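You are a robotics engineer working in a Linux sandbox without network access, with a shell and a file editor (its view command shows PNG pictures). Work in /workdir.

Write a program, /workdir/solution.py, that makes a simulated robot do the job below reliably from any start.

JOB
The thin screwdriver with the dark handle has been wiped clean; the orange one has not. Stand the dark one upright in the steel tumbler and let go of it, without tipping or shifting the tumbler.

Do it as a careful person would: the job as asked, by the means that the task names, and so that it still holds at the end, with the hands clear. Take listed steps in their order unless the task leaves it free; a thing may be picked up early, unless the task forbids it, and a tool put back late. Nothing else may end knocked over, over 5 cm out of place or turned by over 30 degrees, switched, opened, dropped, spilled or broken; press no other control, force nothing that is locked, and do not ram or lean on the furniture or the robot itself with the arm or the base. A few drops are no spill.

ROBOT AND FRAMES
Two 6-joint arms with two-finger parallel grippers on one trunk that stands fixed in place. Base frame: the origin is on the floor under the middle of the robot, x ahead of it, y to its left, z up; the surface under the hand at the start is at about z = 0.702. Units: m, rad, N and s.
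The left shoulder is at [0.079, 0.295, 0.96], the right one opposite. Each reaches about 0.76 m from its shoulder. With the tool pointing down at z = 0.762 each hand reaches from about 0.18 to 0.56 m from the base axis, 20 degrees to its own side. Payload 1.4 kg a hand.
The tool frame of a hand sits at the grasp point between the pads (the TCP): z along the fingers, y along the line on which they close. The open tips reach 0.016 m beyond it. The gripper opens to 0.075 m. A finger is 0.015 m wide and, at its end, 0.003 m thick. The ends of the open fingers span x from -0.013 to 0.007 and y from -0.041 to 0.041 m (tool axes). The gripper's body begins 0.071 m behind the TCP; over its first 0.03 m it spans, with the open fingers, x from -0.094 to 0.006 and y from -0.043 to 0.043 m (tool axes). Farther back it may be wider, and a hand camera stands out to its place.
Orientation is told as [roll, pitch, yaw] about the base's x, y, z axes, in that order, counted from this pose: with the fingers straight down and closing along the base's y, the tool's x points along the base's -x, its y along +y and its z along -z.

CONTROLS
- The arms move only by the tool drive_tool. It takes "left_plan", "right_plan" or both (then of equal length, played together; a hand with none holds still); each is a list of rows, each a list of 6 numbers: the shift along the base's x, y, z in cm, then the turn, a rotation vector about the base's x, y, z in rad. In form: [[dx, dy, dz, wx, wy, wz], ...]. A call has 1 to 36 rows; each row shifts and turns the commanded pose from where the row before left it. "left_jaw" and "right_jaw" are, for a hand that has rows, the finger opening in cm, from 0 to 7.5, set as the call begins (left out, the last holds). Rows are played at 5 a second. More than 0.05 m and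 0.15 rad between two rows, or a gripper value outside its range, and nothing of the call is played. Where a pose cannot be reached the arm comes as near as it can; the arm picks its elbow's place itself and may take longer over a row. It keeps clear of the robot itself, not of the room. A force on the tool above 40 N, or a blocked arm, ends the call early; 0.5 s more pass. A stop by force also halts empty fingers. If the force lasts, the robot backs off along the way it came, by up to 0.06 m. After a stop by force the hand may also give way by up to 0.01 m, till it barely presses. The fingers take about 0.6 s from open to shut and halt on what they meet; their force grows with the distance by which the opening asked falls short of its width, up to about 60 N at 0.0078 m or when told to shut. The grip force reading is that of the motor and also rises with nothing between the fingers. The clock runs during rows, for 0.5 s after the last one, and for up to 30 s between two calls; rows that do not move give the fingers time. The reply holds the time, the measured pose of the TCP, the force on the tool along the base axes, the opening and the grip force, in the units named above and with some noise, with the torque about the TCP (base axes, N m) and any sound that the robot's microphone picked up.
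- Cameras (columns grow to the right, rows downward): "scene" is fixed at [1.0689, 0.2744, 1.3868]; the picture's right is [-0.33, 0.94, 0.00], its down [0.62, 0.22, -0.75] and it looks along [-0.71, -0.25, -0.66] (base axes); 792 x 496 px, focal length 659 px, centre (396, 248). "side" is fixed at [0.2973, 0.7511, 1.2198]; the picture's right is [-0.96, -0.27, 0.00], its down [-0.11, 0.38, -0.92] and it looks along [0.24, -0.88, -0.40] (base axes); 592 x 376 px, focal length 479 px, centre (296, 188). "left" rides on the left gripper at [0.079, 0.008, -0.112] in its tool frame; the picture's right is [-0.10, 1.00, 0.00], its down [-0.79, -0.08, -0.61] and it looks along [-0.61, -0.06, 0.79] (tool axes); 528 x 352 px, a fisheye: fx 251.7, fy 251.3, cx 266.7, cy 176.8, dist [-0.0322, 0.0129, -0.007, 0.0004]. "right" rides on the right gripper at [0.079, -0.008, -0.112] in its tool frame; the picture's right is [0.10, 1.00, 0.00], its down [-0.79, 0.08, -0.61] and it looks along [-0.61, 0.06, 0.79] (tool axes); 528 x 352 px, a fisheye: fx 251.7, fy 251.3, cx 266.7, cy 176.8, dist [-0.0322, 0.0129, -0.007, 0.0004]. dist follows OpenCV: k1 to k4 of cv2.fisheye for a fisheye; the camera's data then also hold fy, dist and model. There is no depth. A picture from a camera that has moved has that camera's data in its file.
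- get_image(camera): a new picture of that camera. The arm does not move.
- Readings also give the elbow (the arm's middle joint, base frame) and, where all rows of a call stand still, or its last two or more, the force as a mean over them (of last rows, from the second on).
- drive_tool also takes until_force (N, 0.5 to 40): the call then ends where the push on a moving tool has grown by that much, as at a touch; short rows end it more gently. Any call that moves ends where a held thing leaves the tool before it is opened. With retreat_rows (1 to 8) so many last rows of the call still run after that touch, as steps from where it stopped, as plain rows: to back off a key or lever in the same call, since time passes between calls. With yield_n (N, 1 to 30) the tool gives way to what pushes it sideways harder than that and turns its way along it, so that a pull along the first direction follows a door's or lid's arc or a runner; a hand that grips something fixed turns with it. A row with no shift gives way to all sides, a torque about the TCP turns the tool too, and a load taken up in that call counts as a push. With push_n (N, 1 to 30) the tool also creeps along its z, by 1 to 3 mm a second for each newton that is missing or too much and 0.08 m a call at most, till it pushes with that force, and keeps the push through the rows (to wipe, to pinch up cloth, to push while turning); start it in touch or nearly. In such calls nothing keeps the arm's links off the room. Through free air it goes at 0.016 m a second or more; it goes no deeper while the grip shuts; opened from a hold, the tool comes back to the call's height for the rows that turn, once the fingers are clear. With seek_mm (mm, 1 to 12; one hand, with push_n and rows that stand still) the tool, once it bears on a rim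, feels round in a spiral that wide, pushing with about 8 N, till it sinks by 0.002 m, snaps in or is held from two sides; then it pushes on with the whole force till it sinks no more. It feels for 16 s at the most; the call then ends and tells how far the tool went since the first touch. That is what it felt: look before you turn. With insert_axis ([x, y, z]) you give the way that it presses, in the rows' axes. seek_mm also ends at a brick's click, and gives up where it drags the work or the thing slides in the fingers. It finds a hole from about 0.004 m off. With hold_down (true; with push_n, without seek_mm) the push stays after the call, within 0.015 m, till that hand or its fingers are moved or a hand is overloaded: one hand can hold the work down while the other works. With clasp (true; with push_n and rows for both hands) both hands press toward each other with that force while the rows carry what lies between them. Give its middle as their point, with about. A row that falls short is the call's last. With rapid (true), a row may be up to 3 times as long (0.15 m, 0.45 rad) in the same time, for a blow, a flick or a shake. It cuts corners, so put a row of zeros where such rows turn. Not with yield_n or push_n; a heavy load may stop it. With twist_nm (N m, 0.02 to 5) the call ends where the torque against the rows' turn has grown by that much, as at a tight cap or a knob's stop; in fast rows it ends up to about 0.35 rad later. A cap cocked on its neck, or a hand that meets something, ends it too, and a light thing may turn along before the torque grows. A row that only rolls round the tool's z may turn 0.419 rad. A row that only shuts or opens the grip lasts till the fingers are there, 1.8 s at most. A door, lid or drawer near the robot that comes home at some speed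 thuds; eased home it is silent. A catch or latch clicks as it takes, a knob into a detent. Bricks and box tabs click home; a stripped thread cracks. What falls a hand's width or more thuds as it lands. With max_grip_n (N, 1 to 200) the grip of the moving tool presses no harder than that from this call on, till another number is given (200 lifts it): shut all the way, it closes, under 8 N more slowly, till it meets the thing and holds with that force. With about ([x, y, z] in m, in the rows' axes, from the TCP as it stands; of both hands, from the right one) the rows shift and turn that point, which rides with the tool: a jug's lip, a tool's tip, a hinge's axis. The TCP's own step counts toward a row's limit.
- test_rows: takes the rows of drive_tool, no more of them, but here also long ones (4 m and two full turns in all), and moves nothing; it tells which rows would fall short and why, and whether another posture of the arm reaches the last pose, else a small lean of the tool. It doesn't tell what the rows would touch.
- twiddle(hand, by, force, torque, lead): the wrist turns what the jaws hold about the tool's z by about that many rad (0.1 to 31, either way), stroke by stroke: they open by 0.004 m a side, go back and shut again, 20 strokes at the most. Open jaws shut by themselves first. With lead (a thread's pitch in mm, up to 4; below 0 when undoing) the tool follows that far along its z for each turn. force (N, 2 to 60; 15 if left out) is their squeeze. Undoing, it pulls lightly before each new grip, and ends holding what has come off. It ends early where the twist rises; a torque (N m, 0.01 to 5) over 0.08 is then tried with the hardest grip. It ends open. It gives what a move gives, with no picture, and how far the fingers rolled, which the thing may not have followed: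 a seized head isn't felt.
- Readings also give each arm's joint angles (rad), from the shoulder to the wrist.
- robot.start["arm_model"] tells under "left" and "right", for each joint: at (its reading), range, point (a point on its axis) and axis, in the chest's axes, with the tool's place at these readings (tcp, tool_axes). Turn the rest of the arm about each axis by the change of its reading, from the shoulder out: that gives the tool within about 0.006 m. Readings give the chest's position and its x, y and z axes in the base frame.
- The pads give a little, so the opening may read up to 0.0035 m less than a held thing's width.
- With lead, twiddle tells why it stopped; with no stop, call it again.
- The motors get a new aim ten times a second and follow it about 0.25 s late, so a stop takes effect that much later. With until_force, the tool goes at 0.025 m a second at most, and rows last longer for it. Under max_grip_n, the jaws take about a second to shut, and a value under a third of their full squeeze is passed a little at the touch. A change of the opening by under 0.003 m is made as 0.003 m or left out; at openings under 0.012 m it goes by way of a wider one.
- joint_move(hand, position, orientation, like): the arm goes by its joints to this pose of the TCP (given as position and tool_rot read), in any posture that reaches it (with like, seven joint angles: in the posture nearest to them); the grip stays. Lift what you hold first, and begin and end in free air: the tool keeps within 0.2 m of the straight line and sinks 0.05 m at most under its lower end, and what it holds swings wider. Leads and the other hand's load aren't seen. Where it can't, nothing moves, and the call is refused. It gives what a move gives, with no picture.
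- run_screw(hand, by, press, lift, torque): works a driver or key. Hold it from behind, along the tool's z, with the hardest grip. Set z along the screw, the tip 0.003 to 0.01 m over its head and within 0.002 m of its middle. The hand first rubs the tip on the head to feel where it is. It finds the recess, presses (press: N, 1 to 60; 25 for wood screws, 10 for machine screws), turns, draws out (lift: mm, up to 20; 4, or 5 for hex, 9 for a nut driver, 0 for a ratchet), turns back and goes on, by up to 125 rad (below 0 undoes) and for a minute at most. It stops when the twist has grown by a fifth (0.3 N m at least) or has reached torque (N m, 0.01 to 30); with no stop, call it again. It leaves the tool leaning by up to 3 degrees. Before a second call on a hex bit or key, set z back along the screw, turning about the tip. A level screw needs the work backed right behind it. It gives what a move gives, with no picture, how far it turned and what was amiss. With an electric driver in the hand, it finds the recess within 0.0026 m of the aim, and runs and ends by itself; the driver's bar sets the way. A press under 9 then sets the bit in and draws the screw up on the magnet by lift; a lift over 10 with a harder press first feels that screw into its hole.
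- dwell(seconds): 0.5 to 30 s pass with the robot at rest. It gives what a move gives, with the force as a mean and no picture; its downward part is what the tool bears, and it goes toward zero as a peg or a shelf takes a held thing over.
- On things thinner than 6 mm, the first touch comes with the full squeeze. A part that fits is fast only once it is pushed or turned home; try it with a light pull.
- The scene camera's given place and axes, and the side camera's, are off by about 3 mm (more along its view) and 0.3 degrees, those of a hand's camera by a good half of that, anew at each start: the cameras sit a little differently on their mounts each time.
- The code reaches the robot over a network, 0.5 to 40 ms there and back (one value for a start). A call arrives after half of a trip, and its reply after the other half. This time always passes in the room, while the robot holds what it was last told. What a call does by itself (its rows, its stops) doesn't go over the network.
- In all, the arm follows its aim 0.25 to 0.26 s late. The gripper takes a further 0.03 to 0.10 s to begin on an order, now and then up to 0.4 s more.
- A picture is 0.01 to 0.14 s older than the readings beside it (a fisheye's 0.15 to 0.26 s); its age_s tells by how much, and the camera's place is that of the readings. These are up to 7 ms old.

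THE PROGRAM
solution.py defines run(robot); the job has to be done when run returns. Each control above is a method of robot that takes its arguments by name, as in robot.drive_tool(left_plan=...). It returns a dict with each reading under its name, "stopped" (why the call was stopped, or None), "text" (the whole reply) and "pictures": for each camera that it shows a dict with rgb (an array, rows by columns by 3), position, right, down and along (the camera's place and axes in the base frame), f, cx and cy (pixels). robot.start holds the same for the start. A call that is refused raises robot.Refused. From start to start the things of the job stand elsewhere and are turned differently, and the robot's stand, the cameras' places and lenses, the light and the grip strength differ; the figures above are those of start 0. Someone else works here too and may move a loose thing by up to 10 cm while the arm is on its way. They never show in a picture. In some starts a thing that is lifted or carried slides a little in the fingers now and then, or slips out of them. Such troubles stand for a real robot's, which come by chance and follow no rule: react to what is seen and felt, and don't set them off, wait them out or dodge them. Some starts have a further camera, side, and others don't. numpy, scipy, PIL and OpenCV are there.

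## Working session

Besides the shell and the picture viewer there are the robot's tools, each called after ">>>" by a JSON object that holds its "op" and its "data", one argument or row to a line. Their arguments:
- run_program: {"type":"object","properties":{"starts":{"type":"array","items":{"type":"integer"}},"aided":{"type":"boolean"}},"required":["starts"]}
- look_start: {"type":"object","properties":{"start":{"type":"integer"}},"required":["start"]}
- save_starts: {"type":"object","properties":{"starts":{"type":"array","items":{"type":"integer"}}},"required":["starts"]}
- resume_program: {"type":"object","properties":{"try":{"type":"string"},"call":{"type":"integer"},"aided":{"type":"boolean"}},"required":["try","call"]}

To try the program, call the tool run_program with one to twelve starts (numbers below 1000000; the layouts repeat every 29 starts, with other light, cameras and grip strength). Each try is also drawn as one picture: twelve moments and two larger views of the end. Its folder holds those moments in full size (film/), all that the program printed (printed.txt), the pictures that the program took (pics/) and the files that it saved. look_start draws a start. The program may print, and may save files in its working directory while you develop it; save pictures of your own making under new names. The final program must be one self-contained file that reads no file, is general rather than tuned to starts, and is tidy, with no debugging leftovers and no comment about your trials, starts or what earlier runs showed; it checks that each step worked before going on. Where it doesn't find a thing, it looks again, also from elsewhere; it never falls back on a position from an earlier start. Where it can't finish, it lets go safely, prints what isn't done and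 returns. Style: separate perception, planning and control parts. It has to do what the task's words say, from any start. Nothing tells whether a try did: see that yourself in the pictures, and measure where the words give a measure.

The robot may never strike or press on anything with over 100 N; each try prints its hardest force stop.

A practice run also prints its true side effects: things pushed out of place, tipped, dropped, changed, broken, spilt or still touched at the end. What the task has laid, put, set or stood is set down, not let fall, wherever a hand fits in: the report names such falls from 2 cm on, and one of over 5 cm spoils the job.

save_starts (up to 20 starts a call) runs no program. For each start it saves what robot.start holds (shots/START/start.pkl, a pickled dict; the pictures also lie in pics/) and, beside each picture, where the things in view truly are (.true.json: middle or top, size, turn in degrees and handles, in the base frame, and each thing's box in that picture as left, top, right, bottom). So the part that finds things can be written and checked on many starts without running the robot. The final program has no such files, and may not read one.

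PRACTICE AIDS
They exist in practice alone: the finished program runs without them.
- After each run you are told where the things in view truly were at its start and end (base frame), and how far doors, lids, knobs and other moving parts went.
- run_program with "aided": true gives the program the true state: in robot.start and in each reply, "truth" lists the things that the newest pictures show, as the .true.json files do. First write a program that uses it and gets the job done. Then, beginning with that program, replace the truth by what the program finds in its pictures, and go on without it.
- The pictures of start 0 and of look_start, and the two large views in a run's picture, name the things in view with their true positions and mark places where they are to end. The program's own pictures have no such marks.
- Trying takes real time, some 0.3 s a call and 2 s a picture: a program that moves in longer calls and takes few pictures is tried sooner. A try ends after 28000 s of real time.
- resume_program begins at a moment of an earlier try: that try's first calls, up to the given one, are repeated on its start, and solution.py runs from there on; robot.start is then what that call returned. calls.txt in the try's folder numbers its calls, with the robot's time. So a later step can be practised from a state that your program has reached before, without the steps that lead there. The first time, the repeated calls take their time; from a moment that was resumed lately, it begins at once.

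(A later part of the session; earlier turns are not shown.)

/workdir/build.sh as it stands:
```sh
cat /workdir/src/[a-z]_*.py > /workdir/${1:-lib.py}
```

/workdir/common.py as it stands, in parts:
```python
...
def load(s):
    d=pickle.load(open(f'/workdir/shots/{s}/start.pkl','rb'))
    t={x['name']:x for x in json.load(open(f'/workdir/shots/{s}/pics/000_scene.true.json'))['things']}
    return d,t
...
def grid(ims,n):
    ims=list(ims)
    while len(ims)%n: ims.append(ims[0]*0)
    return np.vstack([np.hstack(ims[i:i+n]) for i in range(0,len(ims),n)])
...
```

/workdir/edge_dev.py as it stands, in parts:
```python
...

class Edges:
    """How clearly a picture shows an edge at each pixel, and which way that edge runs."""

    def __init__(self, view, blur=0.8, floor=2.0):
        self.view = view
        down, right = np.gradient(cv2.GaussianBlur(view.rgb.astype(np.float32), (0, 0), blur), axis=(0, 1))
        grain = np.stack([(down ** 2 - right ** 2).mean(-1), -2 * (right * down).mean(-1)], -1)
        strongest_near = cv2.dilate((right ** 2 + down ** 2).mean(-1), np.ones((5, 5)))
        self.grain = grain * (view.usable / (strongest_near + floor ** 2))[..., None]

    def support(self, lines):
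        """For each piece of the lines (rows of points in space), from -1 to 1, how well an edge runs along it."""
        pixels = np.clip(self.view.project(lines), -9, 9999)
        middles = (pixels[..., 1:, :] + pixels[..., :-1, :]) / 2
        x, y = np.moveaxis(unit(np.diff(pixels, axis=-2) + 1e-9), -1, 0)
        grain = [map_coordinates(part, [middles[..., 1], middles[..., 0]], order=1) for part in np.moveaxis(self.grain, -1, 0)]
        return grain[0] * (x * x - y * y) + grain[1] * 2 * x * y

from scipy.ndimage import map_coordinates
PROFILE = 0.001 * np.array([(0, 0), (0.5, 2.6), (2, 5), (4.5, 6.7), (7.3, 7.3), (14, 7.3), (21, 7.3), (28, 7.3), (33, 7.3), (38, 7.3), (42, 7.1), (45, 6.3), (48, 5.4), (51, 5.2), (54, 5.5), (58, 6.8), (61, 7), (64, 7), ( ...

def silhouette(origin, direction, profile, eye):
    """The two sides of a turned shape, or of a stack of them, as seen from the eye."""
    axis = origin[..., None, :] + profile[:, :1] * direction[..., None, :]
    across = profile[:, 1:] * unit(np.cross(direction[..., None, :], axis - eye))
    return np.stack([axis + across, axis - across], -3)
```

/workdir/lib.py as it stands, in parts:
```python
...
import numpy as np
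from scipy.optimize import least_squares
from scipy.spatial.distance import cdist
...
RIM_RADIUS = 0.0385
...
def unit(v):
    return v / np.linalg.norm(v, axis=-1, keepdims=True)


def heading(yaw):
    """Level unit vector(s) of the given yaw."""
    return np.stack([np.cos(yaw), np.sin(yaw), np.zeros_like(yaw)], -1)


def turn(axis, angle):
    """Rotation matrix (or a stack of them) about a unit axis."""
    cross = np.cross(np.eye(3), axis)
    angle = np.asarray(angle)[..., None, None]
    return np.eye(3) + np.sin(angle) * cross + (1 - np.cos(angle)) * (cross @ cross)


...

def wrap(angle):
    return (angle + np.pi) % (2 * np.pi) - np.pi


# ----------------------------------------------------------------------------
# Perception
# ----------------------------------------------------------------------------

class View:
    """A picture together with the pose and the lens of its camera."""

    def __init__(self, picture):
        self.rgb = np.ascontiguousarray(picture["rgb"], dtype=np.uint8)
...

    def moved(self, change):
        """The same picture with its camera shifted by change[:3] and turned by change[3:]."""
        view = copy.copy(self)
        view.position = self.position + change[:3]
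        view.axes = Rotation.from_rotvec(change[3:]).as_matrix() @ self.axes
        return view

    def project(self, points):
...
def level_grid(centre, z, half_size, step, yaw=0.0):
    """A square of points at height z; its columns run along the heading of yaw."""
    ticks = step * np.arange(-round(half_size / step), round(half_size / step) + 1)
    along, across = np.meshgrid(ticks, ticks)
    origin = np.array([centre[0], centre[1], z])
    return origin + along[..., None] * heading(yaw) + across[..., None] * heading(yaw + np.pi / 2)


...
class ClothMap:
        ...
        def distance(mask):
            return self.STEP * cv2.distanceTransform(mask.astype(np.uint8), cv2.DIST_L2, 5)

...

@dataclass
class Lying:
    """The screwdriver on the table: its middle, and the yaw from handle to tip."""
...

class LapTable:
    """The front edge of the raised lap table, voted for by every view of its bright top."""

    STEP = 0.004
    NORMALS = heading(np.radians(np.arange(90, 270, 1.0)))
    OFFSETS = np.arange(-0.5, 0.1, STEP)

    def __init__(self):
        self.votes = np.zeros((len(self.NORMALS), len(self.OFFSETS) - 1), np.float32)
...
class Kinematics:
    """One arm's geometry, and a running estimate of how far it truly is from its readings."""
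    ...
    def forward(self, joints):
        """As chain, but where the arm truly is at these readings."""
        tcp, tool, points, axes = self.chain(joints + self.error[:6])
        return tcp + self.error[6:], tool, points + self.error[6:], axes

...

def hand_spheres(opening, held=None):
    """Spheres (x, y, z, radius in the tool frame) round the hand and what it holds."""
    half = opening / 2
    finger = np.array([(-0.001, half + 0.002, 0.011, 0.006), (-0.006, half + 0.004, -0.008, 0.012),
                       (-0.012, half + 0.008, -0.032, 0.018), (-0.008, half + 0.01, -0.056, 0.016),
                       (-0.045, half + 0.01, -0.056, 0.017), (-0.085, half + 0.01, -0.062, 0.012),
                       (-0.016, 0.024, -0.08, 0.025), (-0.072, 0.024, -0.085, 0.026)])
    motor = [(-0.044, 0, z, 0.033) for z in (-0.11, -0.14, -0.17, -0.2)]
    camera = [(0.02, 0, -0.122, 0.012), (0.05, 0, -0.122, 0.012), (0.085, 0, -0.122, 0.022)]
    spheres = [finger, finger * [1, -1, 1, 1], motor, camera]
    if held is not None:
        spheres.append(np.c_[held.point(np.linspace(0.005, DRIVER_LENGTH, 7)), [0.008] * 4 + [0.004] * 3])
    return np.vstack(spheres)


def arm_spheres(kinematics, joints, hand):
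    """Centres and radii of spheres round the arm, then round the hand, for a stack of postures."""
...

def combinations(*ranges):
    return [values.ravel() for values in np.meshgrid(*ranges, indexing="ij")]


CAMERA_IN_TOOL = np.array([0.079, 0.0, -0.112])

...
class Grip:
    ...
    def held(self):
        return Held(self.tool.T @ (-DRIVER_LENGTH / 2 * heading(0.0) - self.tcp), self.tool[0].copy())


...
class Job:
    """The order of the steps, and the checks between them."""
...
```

View /workdir/view/a.png

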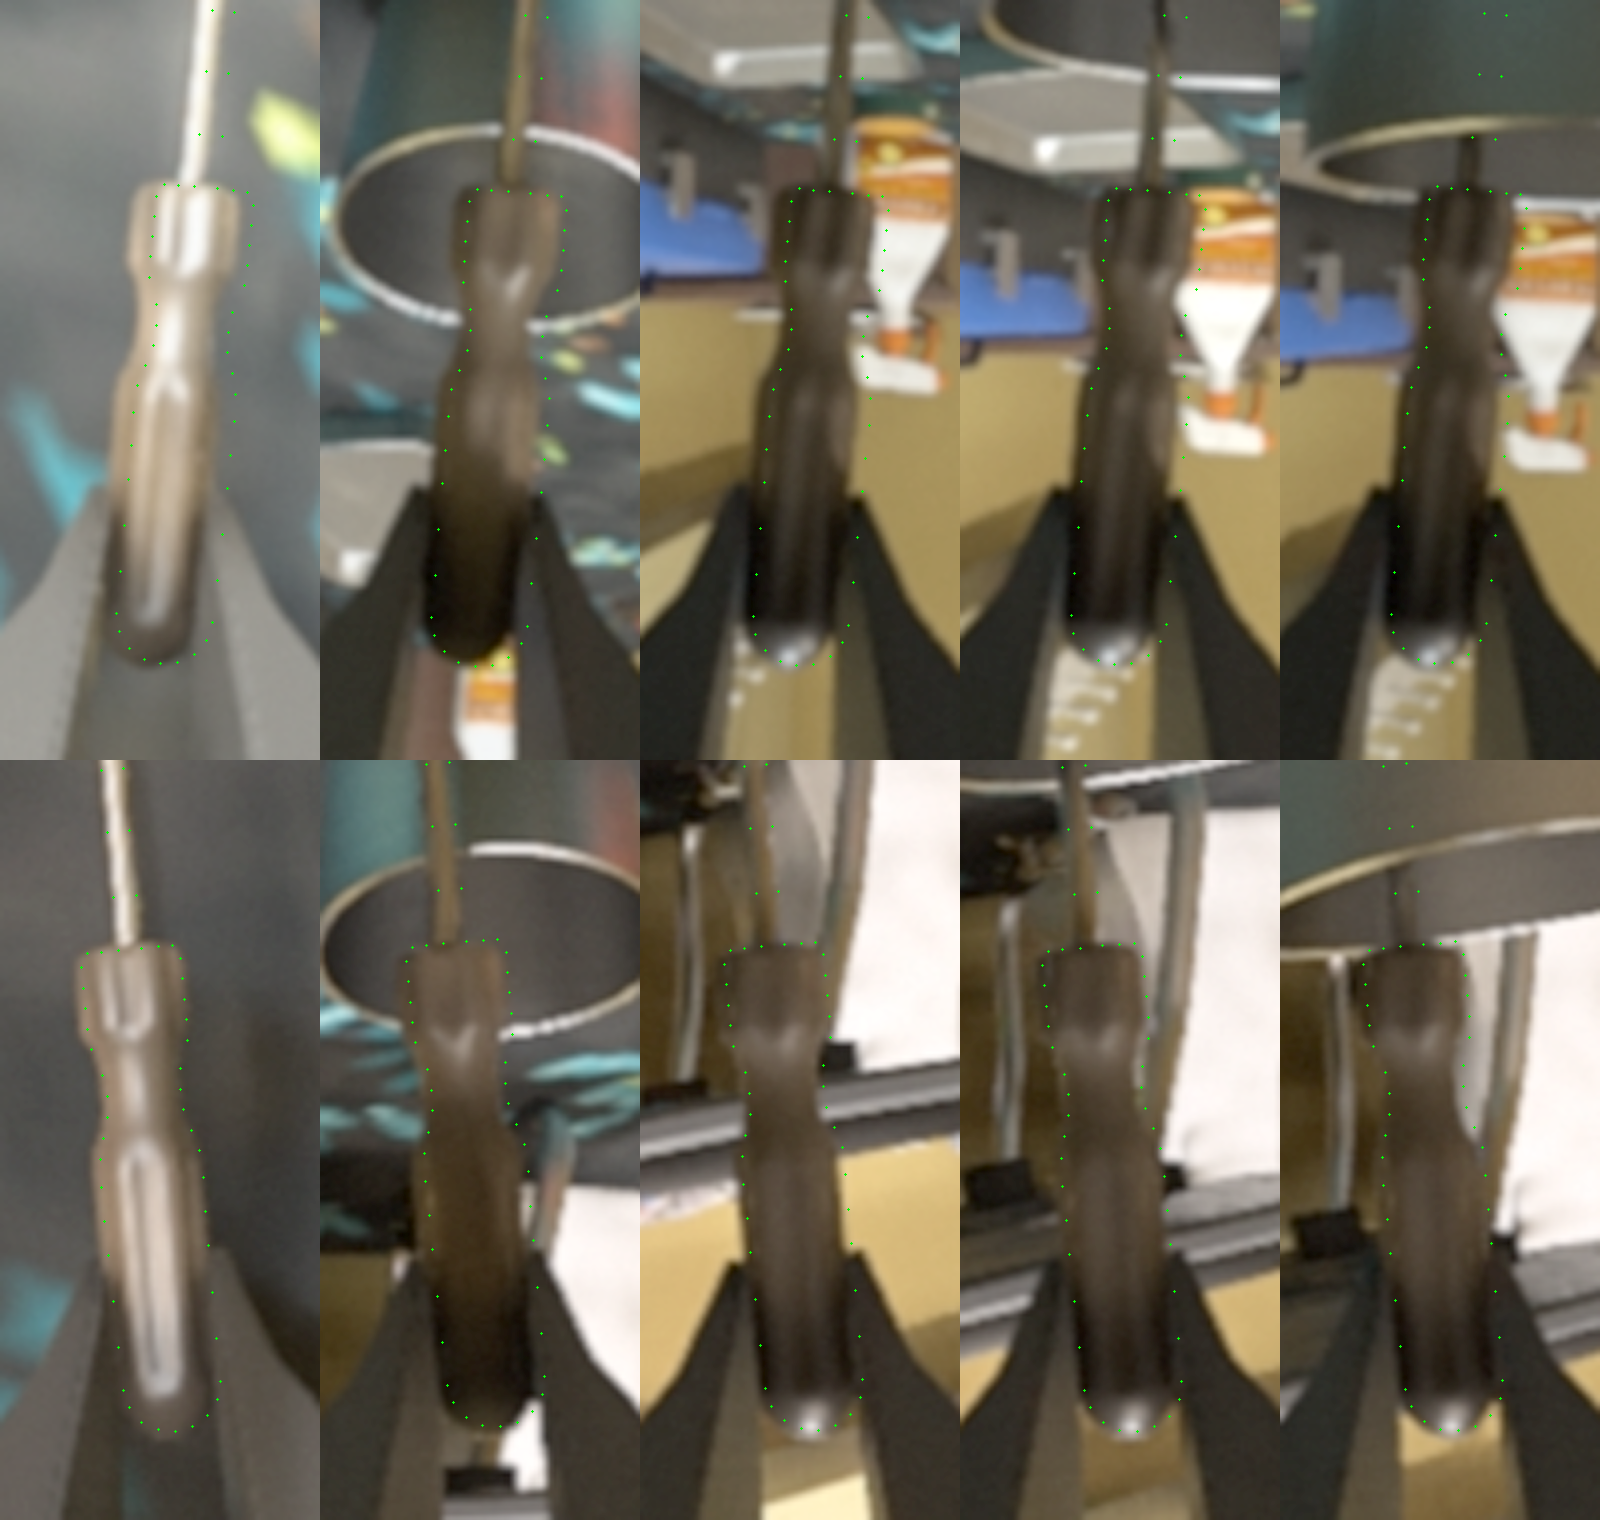

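```bash
cd /workdir && cat >> edge_dev.py <<'E'

def search(score, start, spread, rounds=14, count=500, seed=0):
    """Cross-entropy search"""
    random = np.random.default_rng(seed)
    mean, cov = np.array(start, float), np.diag(np.square(spread))
    for r in range(rounds):
        trials = random.multivariate_normal(mean, cov, count)
        values = score(trials, max(0.0, 1 - r / (0.6 * rounds)))
        best = trials[np.argsort(values)[-count // 10:]]
        cov = 0.3 * cov + 0.7 * (best - mean).T @ (best - mean) / len(best)
        mean = best.mean(0)
    return mean, score(mean[None], 0)[0]

class MEdges(Edges):
    def __init__(self, view, **k):
        super().__init__(view, **k); self.sharp = self.grain; self.cache={}
    def at(self, sigma):
        sigma=round(sigma,2)
        if sigma not in self.cache: self.cache[sigma] = cv2.GaussianBlur(self.sharp, (0, 0), sigma) * np.sqrt(1+sigma**2/1.5) if sigma > 0 else self.sharp
        self.grain=self.cache[sigma]
        return self

def held_of(p):
    # p: pinch-from-butt, z of the axis at x=0, pitch, y at pinch, sideways slope
    d = unit(np.stack([np.cos(p[..., 2]), p[..., 4], np.sin(p[..., 2])], -1))
    return np.stack([0 * p[..., 0], p[..., 3], p[..., 1]], -1) - p[..., :1] * d, d
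def params(b, d):
    s = -b[0] / d[0]; c = b + s * d
    return np.array([s, c[2], np.arctan2(d[2], d[0]), c[1], d[1]])
def fit_held(v, tcp, tool, p0, spread, prior, profile=PROFILE, **k):
    E = MEdges(v, **k)
    def score(p, coarse):
        b, d = held_of(p)
        L = silhouette(tcp + b @ tool.T, d @ tool.T, profile, v.position)
        return E.at(3 * coarse).support(L).mean((1, 2)) - 0.01 * (((p - p0) / prior) ** 2).sum(1)
    return search(score, p0, spread)
E
cat > t_held.py <<'E'
import pickle,sys,cv2,numpy as np,time
from edge_dev import *
np.set_printoptions(precision=1,suppress=True,linewidth=220)
S=pickle.load(open('cache/states.pkl','rb'))
U=np.array([1000,1000,57.3,1000,57.3])
t=time.time()
for s in S:
  p0=params(*s['held']); out=[]
  for j in (-8,-7,-6,-5):
    q=s['seq'][j]
    p,sc=fit_held(q['view'],q['tcp'],q['tool'],p0,np.array([.005,.002,.15,.002,.02]),np.array([.01,.002,.5,.004,.04]))
    out.append(f"{(p-p0)*U} {sc:.2f}")
  print(s['run'][-4:],p0[:3]*U[:3],' | '.join(out))
print(time.time()-t)
E
python t_held.py
```

```text
2010 [21.4 14.5 20.5] [ 0.  -2.3 -4.5 -2.6  0. ] 0.58 | [-0.4 -1.2 -6.2 -1.8  0. ] 0.46 | [-0.5 -1.6 -6.6 -2.  -0.4] 0.45 | [-0.  -1.1 -4.6 -1.6 -0.3] 0.45
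2011 [20.2 11.9 20. ] [-0.4 -2.4 -4.2 -0.6  0.8] 0.52 | [ 0.9 -1.1 -7.4 -1.4  1. ] 0.36 | [ 0.3 -0.8  1.5 -1.1  0.1] 0.32 | [-0.1 -0.8 -0.4 -0.9  0.1] 0.31
2012 [20.2 12.  20.2] [ 1.3 -0.7 -0.7 -0.8  0. ] 0.49 | [ 2.1 -1.  -6.5 -0.9 -0.3] 0.49 | [ 1.2 -1.2 -1.4 -0.7 -0.1] 0.55 | [ 1.1 -0.6  1.6 -0.9  0.1] 0.50
2013 [21.3 12.3 20.1] [ 0.  -2.8 -4.2 -2.   0.8] 0.50 | [-2.4 -1.7  2.2 -2.   0.6] 0.42 | [-0.6 -0.8  1.8 -1.8  0.3] 0.41 | [-1.8 -1.3  0.2 -2.1  0.1] 0.44
2014 [20.3 12.6 10.1] [ 0.5 -0.7 -3.7  0.1 -0.2] 0.51 | [-0.4 -1.8  1.3 -0.2  0.2] 0.47 | [ 0.2  0.7 -8.1  0.4 -0.7] 0.52 | [-0.2  0.4 -8.8  0.3 -0.7] 0.49
2015 [20.3 12.  20.2] [ 0.3 -1.5  0.  -1.6  0. ] 0.47 | [-0.1 -1.  -4.2 -1.5  0.5] 0.44 | [ 0.5 -1.3 -6.5 -1.3 -0.3] 0.29 | [-0.4 -1.4 -2.4 -1.3  0.6] 0.28
2016 [21.3 18.8 10.1] [-0.  -0.6  0.9  0.9  0.2] 0.52 | [-1.5 -1.   1.2  0.7  0.4] 0.39 | [-1.8  1.1 -7.3  0.7 -0.4] 0.50 | [-2.9  0.5 -4.6  0.7 -0.1] 0.47
2017 [22.4 13.7 20.2] [-0.9 -3.  -1.7  0.3  0.6] 0.49 | [-0.  -2.5 -0.1  0.2  0.8] 0.39 | [  0.4   0.9 -16.    0.2   1.2] 0.45 | [-0.5 -2.2  5.2  0.1  0.2] 0.43
2018 [21.  15.  25.3] [ 0.3 -1.9 -2.3 -1.6 -0.2] 0.41 | [  0.7  -0.8 -11.9  -0.5  -0.2] 0.44 | [-3.6  0.1  8.  -0.2  0.3] 0.33 | [ 0.3 -0.3 -8.  -0.4 -0.4] 0.35
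2019 [20.3 12.6 10.1] [ 1.6 -1.6  1.8  1.   0.6] 0.51 | [ 0.6 -0.   5.3  0.8  0.4] 0.44 | [-0.9  0.7 -9.1  1.  -0.5] 0.48 | [ -0.9   0.1 -10.7   1.   -0.6] 0.48
2020 [21.8 12.  16. ] [-2.6  0.5 12.6 -0.5 -0.6] 0.53 | [-3.1  0.3 13.4  0.3 -0.6] 0.36 | [-2.3 -0.5  8.6  1.3 -1.4] 0.38 | [-2.3 -1.4  1.7  1.2 -0.7] 0.37
2021 [21.4 13.5 20.6] [-1.1 -3.2 -2.2 -1.9  0.8] 0.51 | [-0.5 -2.4 -2.  -0.6  0.6] 0.40 | [-1.  -1.9  1.9 -0.9  0.1] 0.41 | [ -0.5  -0.5 -13.8  -0.6  -0.5] 0.33
6.249938249588013
```

```bash
cd /workdir && cat > states2.py <<'E'
"""all pictures of a run after the last grasp, with poses"""
import glob,pickle,numpy as np,lib,cv2,sys,re,copy
items=[]
for f in sorted(glob.glob('runs/012_*/log.pkl')):
    log,est=pickle.load(open(f,'rb'))[:2]
    txt=open(f.replace('log.pkl','notes.txt')).read()
    num=lambda s: np.array([float(x) for x in s.split(',')])
    m=re.findall(r'#(\d+) held Held\(butt=array\(\[(.*?)\]\), direction=array\(\[(.*?)\]',txt)[-1]
    c0=int(m[0]); held=(num(m[1]),lib.unit(num(m[2])))
    class R0: start=log[0][2]
    job=lib.Job(R0)
    K={h:lib.Kinematics(log[0][2],h) for h in lib.HANDS}
    h=est[-1][1]; seq=[]
    for i,(n,kw,r) in enumerate(log):
        for c,hh,e,_ in est:
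            if c<=i: K[hh].error=e
        if n!='get_image': R=r; continue
        c=kw['camera']
        if c in lib.HANDS or i<c0: continue
        q=np.array(R[h+'_joint angles'])[K[h].JOINTS]
        tcp,tool,_,_=K[h].forward(q)
        v=copy.copy(job.fixed[c]); v.rgb=lib.View(r['pictures'][c]).rgb
        seq.append(dict(i=i,cam=c,view=v,tcp=tcp,tool=tool,w=R[h+'_grip_width'],q=q,K=copy.deepcopy(K[h])))
    items.append(dict(run=f.split('/')[1],seq=seq,held=held,hand=h))
pickle.dump(items,open('cache/states2.pkl','wb')); print([len(x['seq']) for x in items])
E
python states2.py; cat > v_fix.py <<'E'
import pickle,sys,cv2,numpy as np
from edge_dev import *
from common import grid
S=pickle.load(open('cache/states2.pkl','rb'))
ims=[]
for s in S:
  for j in (2,3):
    q=s['seq'][j]; v=q['view']; b,d=s['held']
    B,D=q['tcp']+q['tool']@b,q['tool']@d
    L=silhouette(B,D,np.vstack([PROFILE[::2],[.14,.001]]),v.position)
    c=v.project(B+.07*D); Z=2.5; x0,y0=np.rint(c-[40,80]).astype(int)
    im=cv2.warpAffine(v.rgb[...,::-1].copy(),np.float32([[Z,0,-Z*x0],[0,Z,-Z*y0]]),(200,400),flags=cv2.INTER_CUBIC)
    im=(255*(im/255.)**0.7).astype(np.uint8)
    for p in v.project(L).reshape(-1,2): cv2.circle(im,tuple(np.rint((p-[x0,y0])*Z).astype(int).tolist()),0,(0,255,0),-1)
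    cv2.putText(im,s['run'][-4:]+q['cam'],(4,16),0,0.55,(0,255,255),1)
    ims.append(im)
cv2.imwrite('view/a.png',grid(ims,8))
E
python v_fix.py
```

```text
[8, 8, 8, 8, 8, 8, 8, 8, 8, 8, 8, 8]
```

View /workdir/view/a.png

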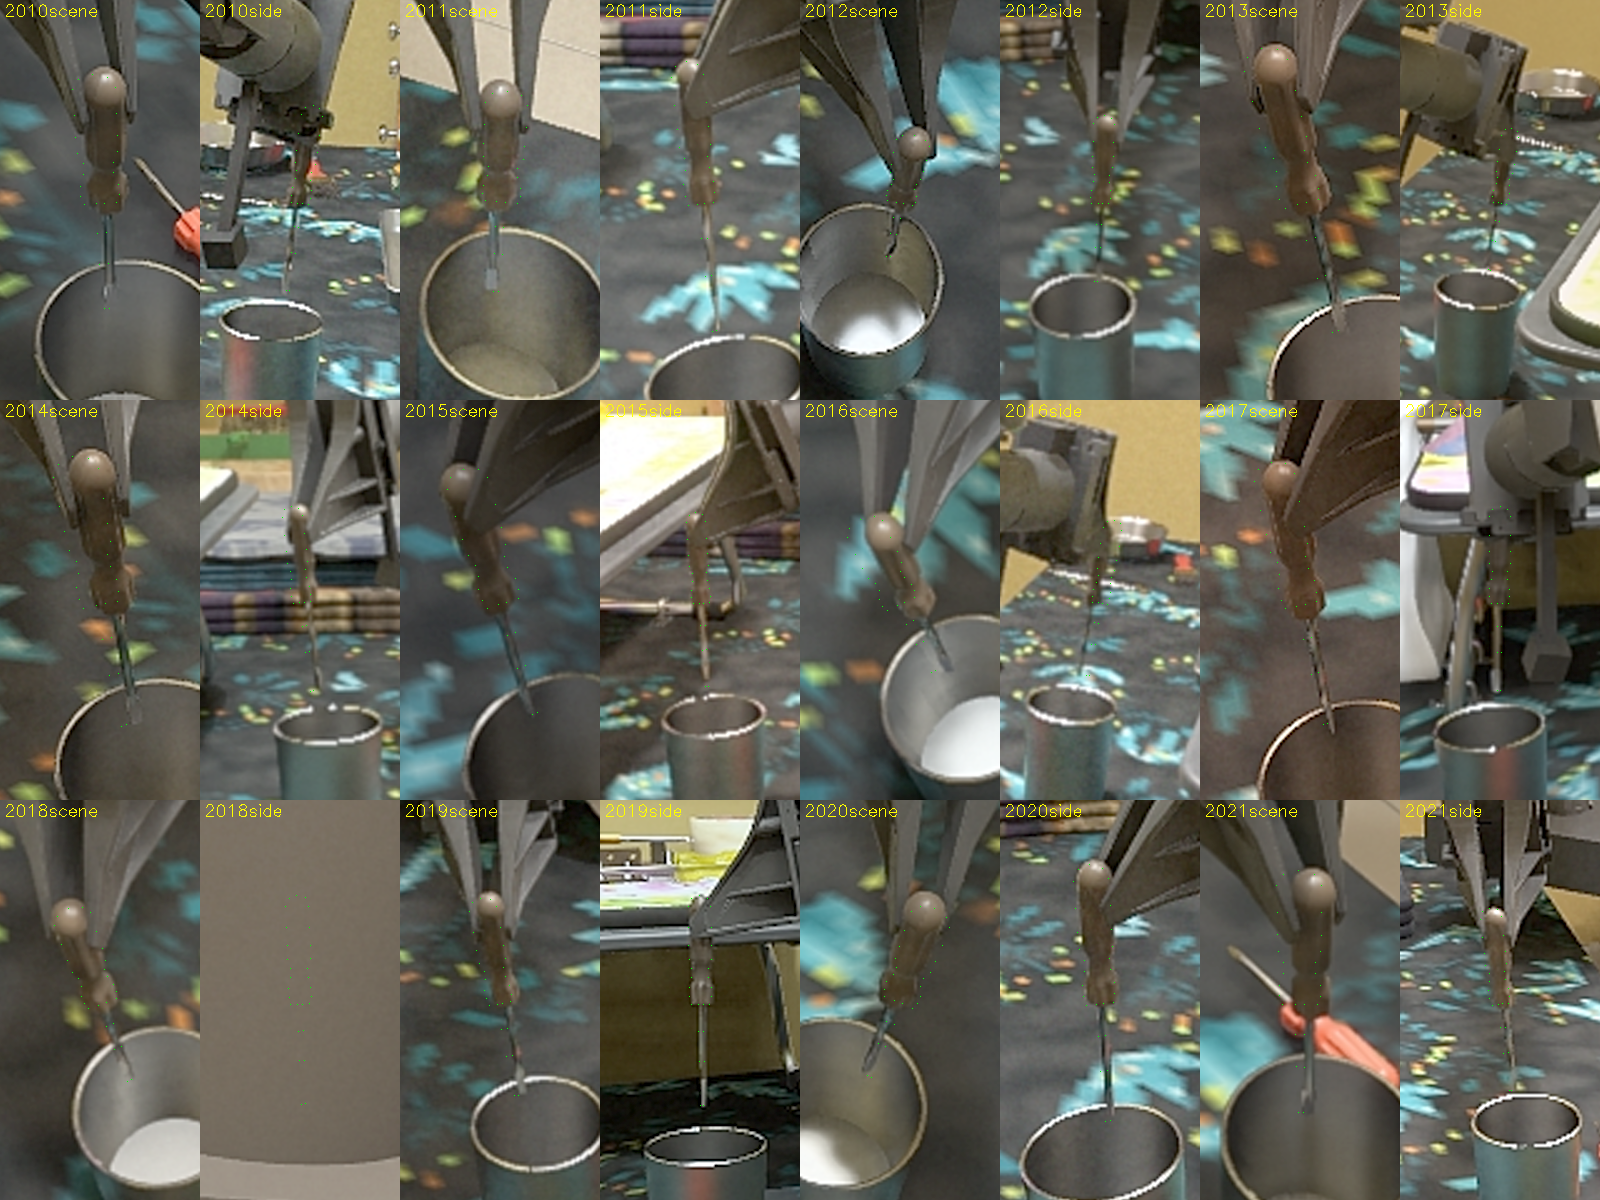

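```bash
cd /workdir
for r in 2015 2018 2011; do echo == $r; grep -E "step|touched|at floor|at grasp" runs/012_start$r/notes.txt | sed 's/ *step//; s/drop //; s/sank //' | tr '\n' '|'; echo; done
```

```text
== 2015
#12 23.9 9.0 3.7 0.6|#13 20.2 7.1 9.1 0.8|#14 11.1 3.0 0.9 1.0|#15 10.1 3.0 3.5 2.5|#16 6.7 3.0 1.0 2.1|#17 5.7 3.0 4.6 1.8|#18 1.1 3.0 1.7 2.5|#19 -0.6 3.0 0.6 3.0|#20 -1.2 3.0 0.0 5.4|#22 at grasp [-0.594 -0.113  0.612]|#35 41.0 17.5 7.8 0.8|#36 33.2 13.6 11.6 0.5|#37 21.6 7.8 9.6 1.3|#38 12.0 3.0 3.6 2.0|#39 8.4 3.0 2.8 1.1|#40 5.6 3.0 1.8 2.0|#41 3.8 3.0 1.3 0.5|#42 2.5 3.0 2.2 2.5|#43 0.3 3.0 0.3 2.8|#44 0.1 3.0 0.9 3.7|#59 31.4 12.7 13.3 2.1|#60 18.0 6.0 4.2 0.9|#61 13.8 3.9 4.5 2.2|#62 9.3 3.0 2.3 2.2|#63 7.1 3.0 2.9 1.7|#64 4.2 3.0 2.8 2.5|#65 1.4 3.0 -0.4 4.0|#66 1.8 3.0 0.4 4.3|#68 at grasp [-0.248  0.645  1.703]|#86 113.5 20.0 14.0 -0.1|#87 99.5 20.0 6.4 0.0|#87 touched 0.013552089665231231|#89 93.0 20.0 17.6 1.0|#90 75.4 20.0 18.4 1.6|#91 57.0 20.0 21.4 2.6|#92 35.6 6.6 9.0 0.0|#92 touched None|#94 26.6 10.3 12.8 2.3|#95 13.9 3.9 -0.6 1.0|#96 14.5 4.2 5.9 -0.4|#97 8.6 3.0 2.4 1.8|#98 6.2 3.0 1.9 1.1|#99 4.3 3.0 1.5 2.1|#100 2.9 3.0 -0.1 1.7|#101 at floor [ 1.097 -1.263  2.915]|
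== 2018
#12 29.1 11.5 7.6 0.2|#13 21.5 7.8 7.1 2.1|#14 14.4 4.2 4.6 1.9|#15 9.9 3.0 2.5 1.4|#16 7.3 3.0 3.3 1.9|#17 4.0 3.0 0.3 4.5|#18 3.8 3.0 -0.0 5.5|#20 at grasp [-2.083 -0.299  3.886]|#38 119.7 20.0 20.4 2.4|#39 99.3 20.0 19.8 1.5|#40 79.5 20.0 20.8 3.4|#40 touched None|#42 58.7 20.0 18.4 1.4|#43 40.3 11.3 12.4 3.2|#43 touched None|#45 27.9 10.9 11.7 1.4|#46 16.2 5.1 5.1 2.2|#47 11.1 3.0 4.3 1.6|#48 6.7 3.0 2.0 1.5|#49 4.7 3.0 2.8 0.9|#50 1.9 3.0 1.2 2.5|#51 0.8 3.0 -0.2 3.2|#52 at floor [1.636 0.102 1.3  ]|
== 2011
#11 32.0 13.0 16.8 0.9|#12 15.2 4.6 3.3 1.5|#13 11.9 3.0 2.0 0.9|#14 9.9 3.0 4.0 1.6|#15 6.0 3.0 1.8 2.0|#16 4.2 3.0 0.6 1.5|#17 3.6 3.0 2.5 3.7|#18 1.1 3.0 0.6 3.5|#19 0.6 3.0 -0.3 4.2|#21 at grasp [-0.345 -1.947  1.047]|#33 43.1 18.6 9.1 0.3|#34 34.1 14.0 13.4 0.8|#35 20.7 7.4 8.6 1.7|#36 12.1 3.0 2.4 1.2|#37 9.7 3.0 -0.1 1.4|#38 9.8 3.0 2.1 1.2|#39 7.7 3.0 6.6 1.3|#40 1.1 3.0 -0.0 2.0|#41 1.1 3.0 0.8 3.2|#57 31.0 12.5 12.1 1.3|#58 18.9 6.4 7.7 0.7|#59 11.1 3.0 1.7 1.4|#60 9.4 3.0 5.4 -0.5|#61 4.0 3.0 0.5 1.7|#62 3.5 3.0 2.1 2.9|#63 1.4 3.0 -0.0 4.1|#64 1.4 3.0 -0.0 3.2|#66 at grasp [ 0.156 -1.225  1.061]|#85 114.3 20.0 10.2 0.5|#86 104.0 20.0 8.3 1.3|#87 95.7 20.0 17.4 2.3|#88 78.3 19.3 20.6 0.8|#88 touched None|#90 57.7 20.0 19.2 1.3|#91 38.5 9.5 11.2 0.7|#91 touched None|#93 27.3 10.6 10.5 1.2|#94 16.8 5.4 5.5 2.2|#95 11.3 3.0 5.8 1.5|#96 5.5 3.0 0.8 1.6|#97 4.7 3.0 2.9 3.5|#98 1.8 3.0 2.8 2.6|#99 -1.0 3.0 -0.3 1.6|#100 -0.7 3.0 -0.2 2.8|#101 at floor [ 0.91  -1.306 -0.21 ]|
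```

```bash
cd /workdir && python - <<'E'
import re
h=open('src/a_head.py').read()
h=h.replace('''def wrap(angle):
    return (angle + np.pi) % (2 * np.pi) - np.pi
''','''def wrap(angle):
    return (angle + np.pi) % (2 * np.pi) - np.pi


def ticks(reach, step):
    """Evenly spaced values from -reach to reach."""
    return step * np.arange(-round(reach / step), round(reach / step) + 1)


def combinations(*ranges):
    return [values.ravel() for values in np.meshgrid(*ranges, indexing="ij")]
''')
open('src/a_head.py','w').write(h)
c=open('src/c_plan.py').read()
c=c.replace('''def combinations(*ranges):
    return [values.ravel() for values in np.meshgrid(*ranges, indexing="ij")]


''','')
i=c.index('@dataclass\nclass Held'); j=c.index('def hand_spheres')
c=c[:i]+c[j:]
open('src/c_plan.py','w').write(c)
p=open('src/b_perc.py').read()
p=p.replace('''    ticks = step * np.arange(-round(half_size / step), round(half_size / step) + 1)
    along, across = np.meshgrid(ticks, ticks)
''','''    along, across = np.meshgrid(ticks(half_size, step), ticks(half_size, step))
''')
p=p.replace('''    def moved(self, change):''','''    def behind(self, centres, radii, distance=np.inf):
        """The same view, blind where it shows those of these spheres that are nearer than distance."""
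        view = copy.copy(self)
        view.usable = self.usable.copy()
        for pixel, depth, radius in zip(self.project(centres), (centres - self.position) @ self.axes[:, 2], radii):
            if radius < depth < distance:
                cv2.circle(view.usable, np.rint(pixel).astype(int).tolist(), int(self.focal[0] * radius / depth), 0, -1)
        return view

    def moved(self, change):''')
new='''class Edges:
    """How clearly a picture shows an edge at each pixel, and which way that edge runs."""

    def __init__(self, view):
        self.view = view
        down, right = np.gradient(cv2.GaussianBlur(view.rgb.astype(np.float32), (0, 0), 0.8), axis=(0, 1))
        strongest_near = cv2.dilate((right ** 2 + down ** 2).mean(-1), np.ones((5, 5))) + 2.0 ** 2
        self.grain = [view.usable * part.mean(-1) / strongest_near
                      for part in (down ** 2 - right ** 2, -2 * right * down)]

    def support(self, lines):
        """From -1 to 1, how well edges follow each set of lines (sets by lines by points in space)."""
        pixels = self.view.project(lines)
        columns, rows = np.moveaxis(pixels[..., 1:, :] + pixels[..., :-1, :], -1, 0) / 2
        x, y = np.moveaxis(unit(np.diff(pixels, axis=-2) + 1e-9), -1, 0)
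        straight, oblique = (map_coordinates(part, [rows, columns], order=1) for part in self.grain)
        return (straight * (x * x - y * y) + oblique * 2 * x * y).mean((-2, -1))


def outline(profile, origin, direction, eye):
    """The two sides of a turned shape (or of a stack of them) as seen from the eye."""
    axis = origin[..., None, :] + profile[:, :1] * direction[..., None, :]
    across = profile[:, 1:] * unit(np.cross(direction[..., None, :], axis - eye))
    return np.stack([axis + across, axis - across], -3)


def fit_rim(view, rim, reach):
    """The middle of the tumbler's rim, searched for round a guess, and how well its outline fits."""
    edges = Edges(view)
    ring = RIM_RADIUS * heading(np.linspace(0, 2 * np.pi, 37)).reshape(1, -1, 3)
    for half_size, step in ((reach, 0.0012), (0.0012, 0.0004)):
        places = rim + np.stack(combinations(*[ticks(half_size, step)] * 3), -1)
        scores = edges.support(places[:, None, None] + ring)
        rim = places[scores.argmax()]
    return rim, scores.max()


@dataclass
class Held:
    """The screwdriver in the tool frame: the end of its handle and its direction to the tip."""
    butt: np.ndarray
    direction: np.ndarray

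    @classmethod
    def of(cls, lying, tcp, tool):
        """Just gripped where it lay; the pads have drawn it into the plane between them."""
        in_plane = np.array([1.0, 0.0, 1.0])
        return cls(in_plane * ((lying.point(0.0) - tcp) @ tool), unit(in_plane * (heading(lying.yaw) @ tool)))

    @property
    def lean(self):
        """Its angle from square to the fingers, toward the way they point."""
        return np.arctan2(self.direction[2], self.direction[0])

    def point(self, from_butt):
        return self.butt + np.multiply.outer(from_butt, self.direction)


def fit_held(held, tcp, tool, own_view, other_views):
    """How the screwdriver sits in the fingers now, and how well that fits the hand's own picture.

    That picture shows how far it has slid; views from elsewhere show how far it has swung.
    """
    swings = np.radians(np.arange(-30, 61, 1.5))
    slides, offsets = combinations(ticks(0.018, 0.001), ticks(0.003, 0.0005))
    pinch = -held.butt[0] / held.direction[0]
    own, others = Edges(own_view), [Edges(view) for view in other_views]
    nudges = np.stack(combinations(ticks(0.004, 0.0005), ticks(0.004, 0.0005), [0.0]), -1)
    fits = []
    for swing in swings:
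        direction = turn(np.array([0.0, -1.0, 0.0]), swing) @ held.direction
        butts = held.point(pinch) * [1, 0, 1] + np.outer(slides - pinch, direction) + np.outer(offsets, [0, 1, 0])
        scores = own.support(outline(DRIVER_PROFILE[:-4], tcp + butts @ tool.T, tool @ direction, own_view.position))
        best = np.argmax(scores - 0.04 * np.minimum(np.abs(slides) / 0.008, 1))
        total = 0.5 * scores[best] - 0.08 * min(abs(swing) / 0.2, 1)
        for edges in others:
            origins = tcp + tool @ butts[best] + nudges @ edges.view.axes.T
            total += edges.support(outline(DRIVER_PROFILE, origins, tool @ direction, edges.view.position)).max()
        fits.append((total, Held(butts[best], direction), scores[best]))
    return max(fits, key=lambda fit: fit[0])[1:]


class LapTable:'''
p=p.replace('class LapTable:',new)
open('src/b_perc.py','w').write(p)
h=open('src/a_head.py').read()
h=h.replace('from scipy.optimize','from scipy.ndimage import map_coordinates\nfrom scipy.optimize')
h=h.replace('''
HANDS =''','''# The screwdriver's radius along its length, from the end of its handle.
DRIVER_PROFILE = 0.001 * np.array([
    (0, 0), (0.5, 2.6), (2, 5), (4.5, 6.7), (7.3, 7.3), (14, 7.3), (21, 7.3), (28, 7.3), (33, 7.3), (38, 7.3),
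    (42, 7.1), (45, 6.3), (48, 5.4), (51, 5.2), (54, 5.5), (58, 6.8), (62, 7), (66, 7), (70, 7), (72, 6), (72, 1.6),
    (79, 1.6), (86, 1.6), (93, 1.6), (100, 1.6), (108, 1.6), (116, 1.6), (124, 1.6), (132, 1.6), (140, 1.6)])

HANDS =''')
open('src/a_head.py','w').write(h)
E
sh build.sh; cat > t_held.py <<'E'
import pickle,sys,cv2,numpy as np,time
from lib import *
np.set_printoptions(precision=1,suppress=True,linewidth=220)
S=pickle.load(open('cache/states.pkl','rb')); F=pickle.load(open('cache/states2.pkl','rb'))
t=time.time()
def disturbed(h,swing,slide):
    pinch=-h.butt[0]/h.direction[0]; d=turn(np.array([0,-1.,0]),swing)@h.direction
    return Held(h.point(pinch)+(slide-pinch)*d,d)
for s,f in zip(S,F):
  h=Held(*s['held']); q=s['seq'][-6]; out=[]
  c,r=arm_spheres(f['seq'][2]['K'],f['seq'][2]['q'][None],hand_spheres(0.014)); c=c[0]
  keep=np.linalg.norm(c-q['tcp'],axis=1)>0.04
  V=[x['view'].behind(c[keep],r[keep],np.linalg.norm(x['view'].position-q['tcp'])) for x in f['seq'][2:4]]
  for prior,views in ((h,V),(h,V[:1]),(disturbed(h,-.35,.006),V),(disturbed(h,-.35,.006),V[:1]),(h,[])):
    g,sc=fit_held(prior,q['tcp'],q['tool'],q['view'],views)
    out.append(f"{np.degrees(g.lean-h.lean):5.1f} {(g.butt-h.butt)@h.direction*1000:4.1f} {g.butt[1]*1000:4.1f} {sc:.2f}")
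  rims=[fit_rim(s['seq'][j]['view'],s['rim'],.014) for j in (-7,-5,-4,-3)]
  print(s['run'][-4:],' | '.join(out),'\n      ',' '.join(f"{(a-s['rim'])*1000} {b:.2f}" for a,b in rims),flush=True)
print(time.time()-t)
E
python t_held.py
```

```text
2010   0.0  0.0 -2.0 0.42 |   3.0  1.0 -2.0 0.41 |   0.9  1.0 -2.0 0.42 |   3.9  1.0 -2.0 0.40 |   0.0  0.0 -2.0 0.42 
       [ 5.6  2.8 -4. ] 0.60 [ 6.8  1.2 -0.8] 0.60 [ 0.  -4.   2.4] 0.53 [15.6  3.6  3.6] 0.59
2011   0.0 -1.0 -1.0 0.31 |   0.0 -1.0 -1.0 0.31 |   0.9 -1.0 -1.0 0.30 |   3.9 -0.9 -1.0 0.30 |   0.0 -1.0 -1.0 0.31 
       [ 4.4 -2.4 -2.8] 0.59 [ 2.  -2.  -2.8] 0.41 [ 9.2 -3.2 -2.4] 0.56 [ 14.  -12.4   0.8] 0.48
2012   0.0 -2.0 -0.5 0.48 |   0.0 -2.0 -0.5 0.48 |   0.9 -1.0 -0.5 0.47 |  -0.6 -2.0 -0.5 0.48 |   0.0 -2.0 -0.5 0.48 
       [ 5.2  2.8 -4. ] 0.51 [0.4 0.4 0.8] 0.58 [2.8 2.8 2.4] 0.56 [14.4 -8.4  7.2] 0.32
2013  -1.5  0.0 -2.0 0.38 |  -1.5  0.0 -2.0 0.38 |  -0.6  2.0 -2.0 0.37 |  -0.6  2.0 -2.0 0.37 |   0.0  0.0 -2.0 0.38 
       [ 4.4  2.  -3.2] 0.59 [ 1.2 -1.6 -1.6] 0.52 [ 1.2 -2.  -2. ] 0.53 [12.8 11.6  2.4] 0.39
2014   0.0 -1.0  0.5 0.41 |   3.0 -1.0  0.5 0.44 |   0.9 -1.0  0.5 0.42 |   3.9 -0.9  0.5 0.45 |   0.0 -1.0  0.5 0.41 
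       [ 4.8  1.6 -3.2] 0.59 [ 2.8 -2.8  0.4] 0.47 [ 3.6 -4.4  6. ] 0.37 [-4.4 -6.8  0.8] 0.31
2015   0.0 -1.0 -2.0 0.25 |   0.0 -1.0 -2.0 0.25 |  -0.6 -1.0 -1.5 0.26 |  -0.6 -1.0 -1.5 0.26 |   0.0 -1.0 -2.0 0.25 
       [ 6.  -2.8 -4. ] 0.51 [12.4  8.8 14.8] 0.06 [9.6 4.  0.4] 0.52 [ 8.4 -1.6  4. ] 0.36
2016  -1.5  2.0  0.5 0.41 |  -1.5  2.0  0.5 0.41 |  -3.6  2.0  0.5 0.43 |  -3.6  2.0  0.5 0.43 |  -1.5  2.0  0.5 0.41 
       [ 4.   1.2 -3.2] 0.60 [ 2.4 -3.2 -2. ] 0.44 [ 2.8 -4.  -1.2] 0.70 [-3.2 -6.4  0. ] 0.26
2017   0.0  0.0  0.5 0.37 |   0.0  0.0  0.5 0.37 |  -0.6  0.0  0.5 0.37 |  -0.6  0.0  0.5 0.37 |   0.0  0.0  0.5 0.37 
       [ 7.2 -2.8 -4.4] 0.52 [-1.2 -0.8  1.6] 0.45 [-5.2  2.   1.2] 0.58 [ 9.6 -3.2  4.8] 0.35
2018   0.0  0.0 -0.5 0.29 |   0.0  0.0 -0.5 0.29 |   0.9  0.0 -0.5 0.30 |   0.9  0.0 -0.5 0.30 |   0.0  0.0 -0.5 0.29 
       [ 4.   1.2 -3.2] 0.62 [ 2.   2.8 -1.2] 0.52 [-2.   0.4  1.2] 0.57 [10.8  8.4  1.2] 0.46
2019   0.0  1.0  1.0 0.39 |  -1.5  1.0  1.0 0.40 |  -0.6  1.0  1.0 0.39 | -11.1  1.4  0.5 0.40 |   0.0  1.0  1.0 0.39 
       [ 1.6  2.  -2. ] 0.59 [ 1.6 -0.8  0. ] 0.52 [13.2 14.8  0. ] 0.76 [-7.2 -6.8 -0.8] 0.23
2020   0.0  1.0  1.0 0.31 |   0.0  1.0  1.0 0.31 |   0.9  2.0  1.0 0.30 |   8.4  2.2  0.5 0.30 |   0.0  1.0  1.0 0.31 
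       [14.4 -4.  -9.2] 0.43 [-0.4  0.  -2.4] 0.39 [ 2.  -0.8 -4.8] 0.49 [-10.8  -6.8   7.2] 0.26
2021   0.0 -0.0 -1.0 0.36 |   0.0 -0.0 -1.0 0.36 |   0.9  0.0 -1.0 0.36 |   0.9  0.0 -1.0 0.36 |   0.0 -0.0 -1.0 0.36 
       [ 2.4  2.4 -1.2] 0.61 [ 1.2 -2.   1.2] 0.57 [8.4 2.8 1.2] 0.53 [15.6 12.   6. ] 0.36
34.3331356048584
```

```bash
cd /workdir && cat > v_rim.py <<'E'
import pickle,sys,cv2,numpy as np
from lib import *
from common import grid
S=pickle.load(open('cache/states.pkl','rb'))
ims=[]
for s in S:
    q=s['seq'][int(sys.argv[1])]; v=q['view']
    rim=s['rim']
    L=rim+RIM_RADIUS*heading(np.linspace(0,2*np.pi,37))
    c=v.project(rim); Z=3; x0,y0=int(c[0]-88),max(0,int(c[1]-75))
    im=cv2.warpAffine(v.rgb[...,::-1].copy(),np.float32([[Z,0,-Z*x0],[0,Z,-Z*y0]]),(528,300),flags=cv2.INTER_CUBIC)
    im=(255*(im/255.)**0.7).astype(np.uint8)
    for p in v.project(L).reshape(-1,2): cv2.circle(im,tuple(np.rint((p-[x0,y0])*Z).astype(int).tolist()),1,(0,255,0),-1)
    cv2.putText(im,s['run'][-4:],(4,16),0,0.55,(0,255,255),1)
    ims.append(im)
cv2.imwrite('view/a.png',grid(ims,3))
E
python v_rim.py -4
```

```text
(no output)
```

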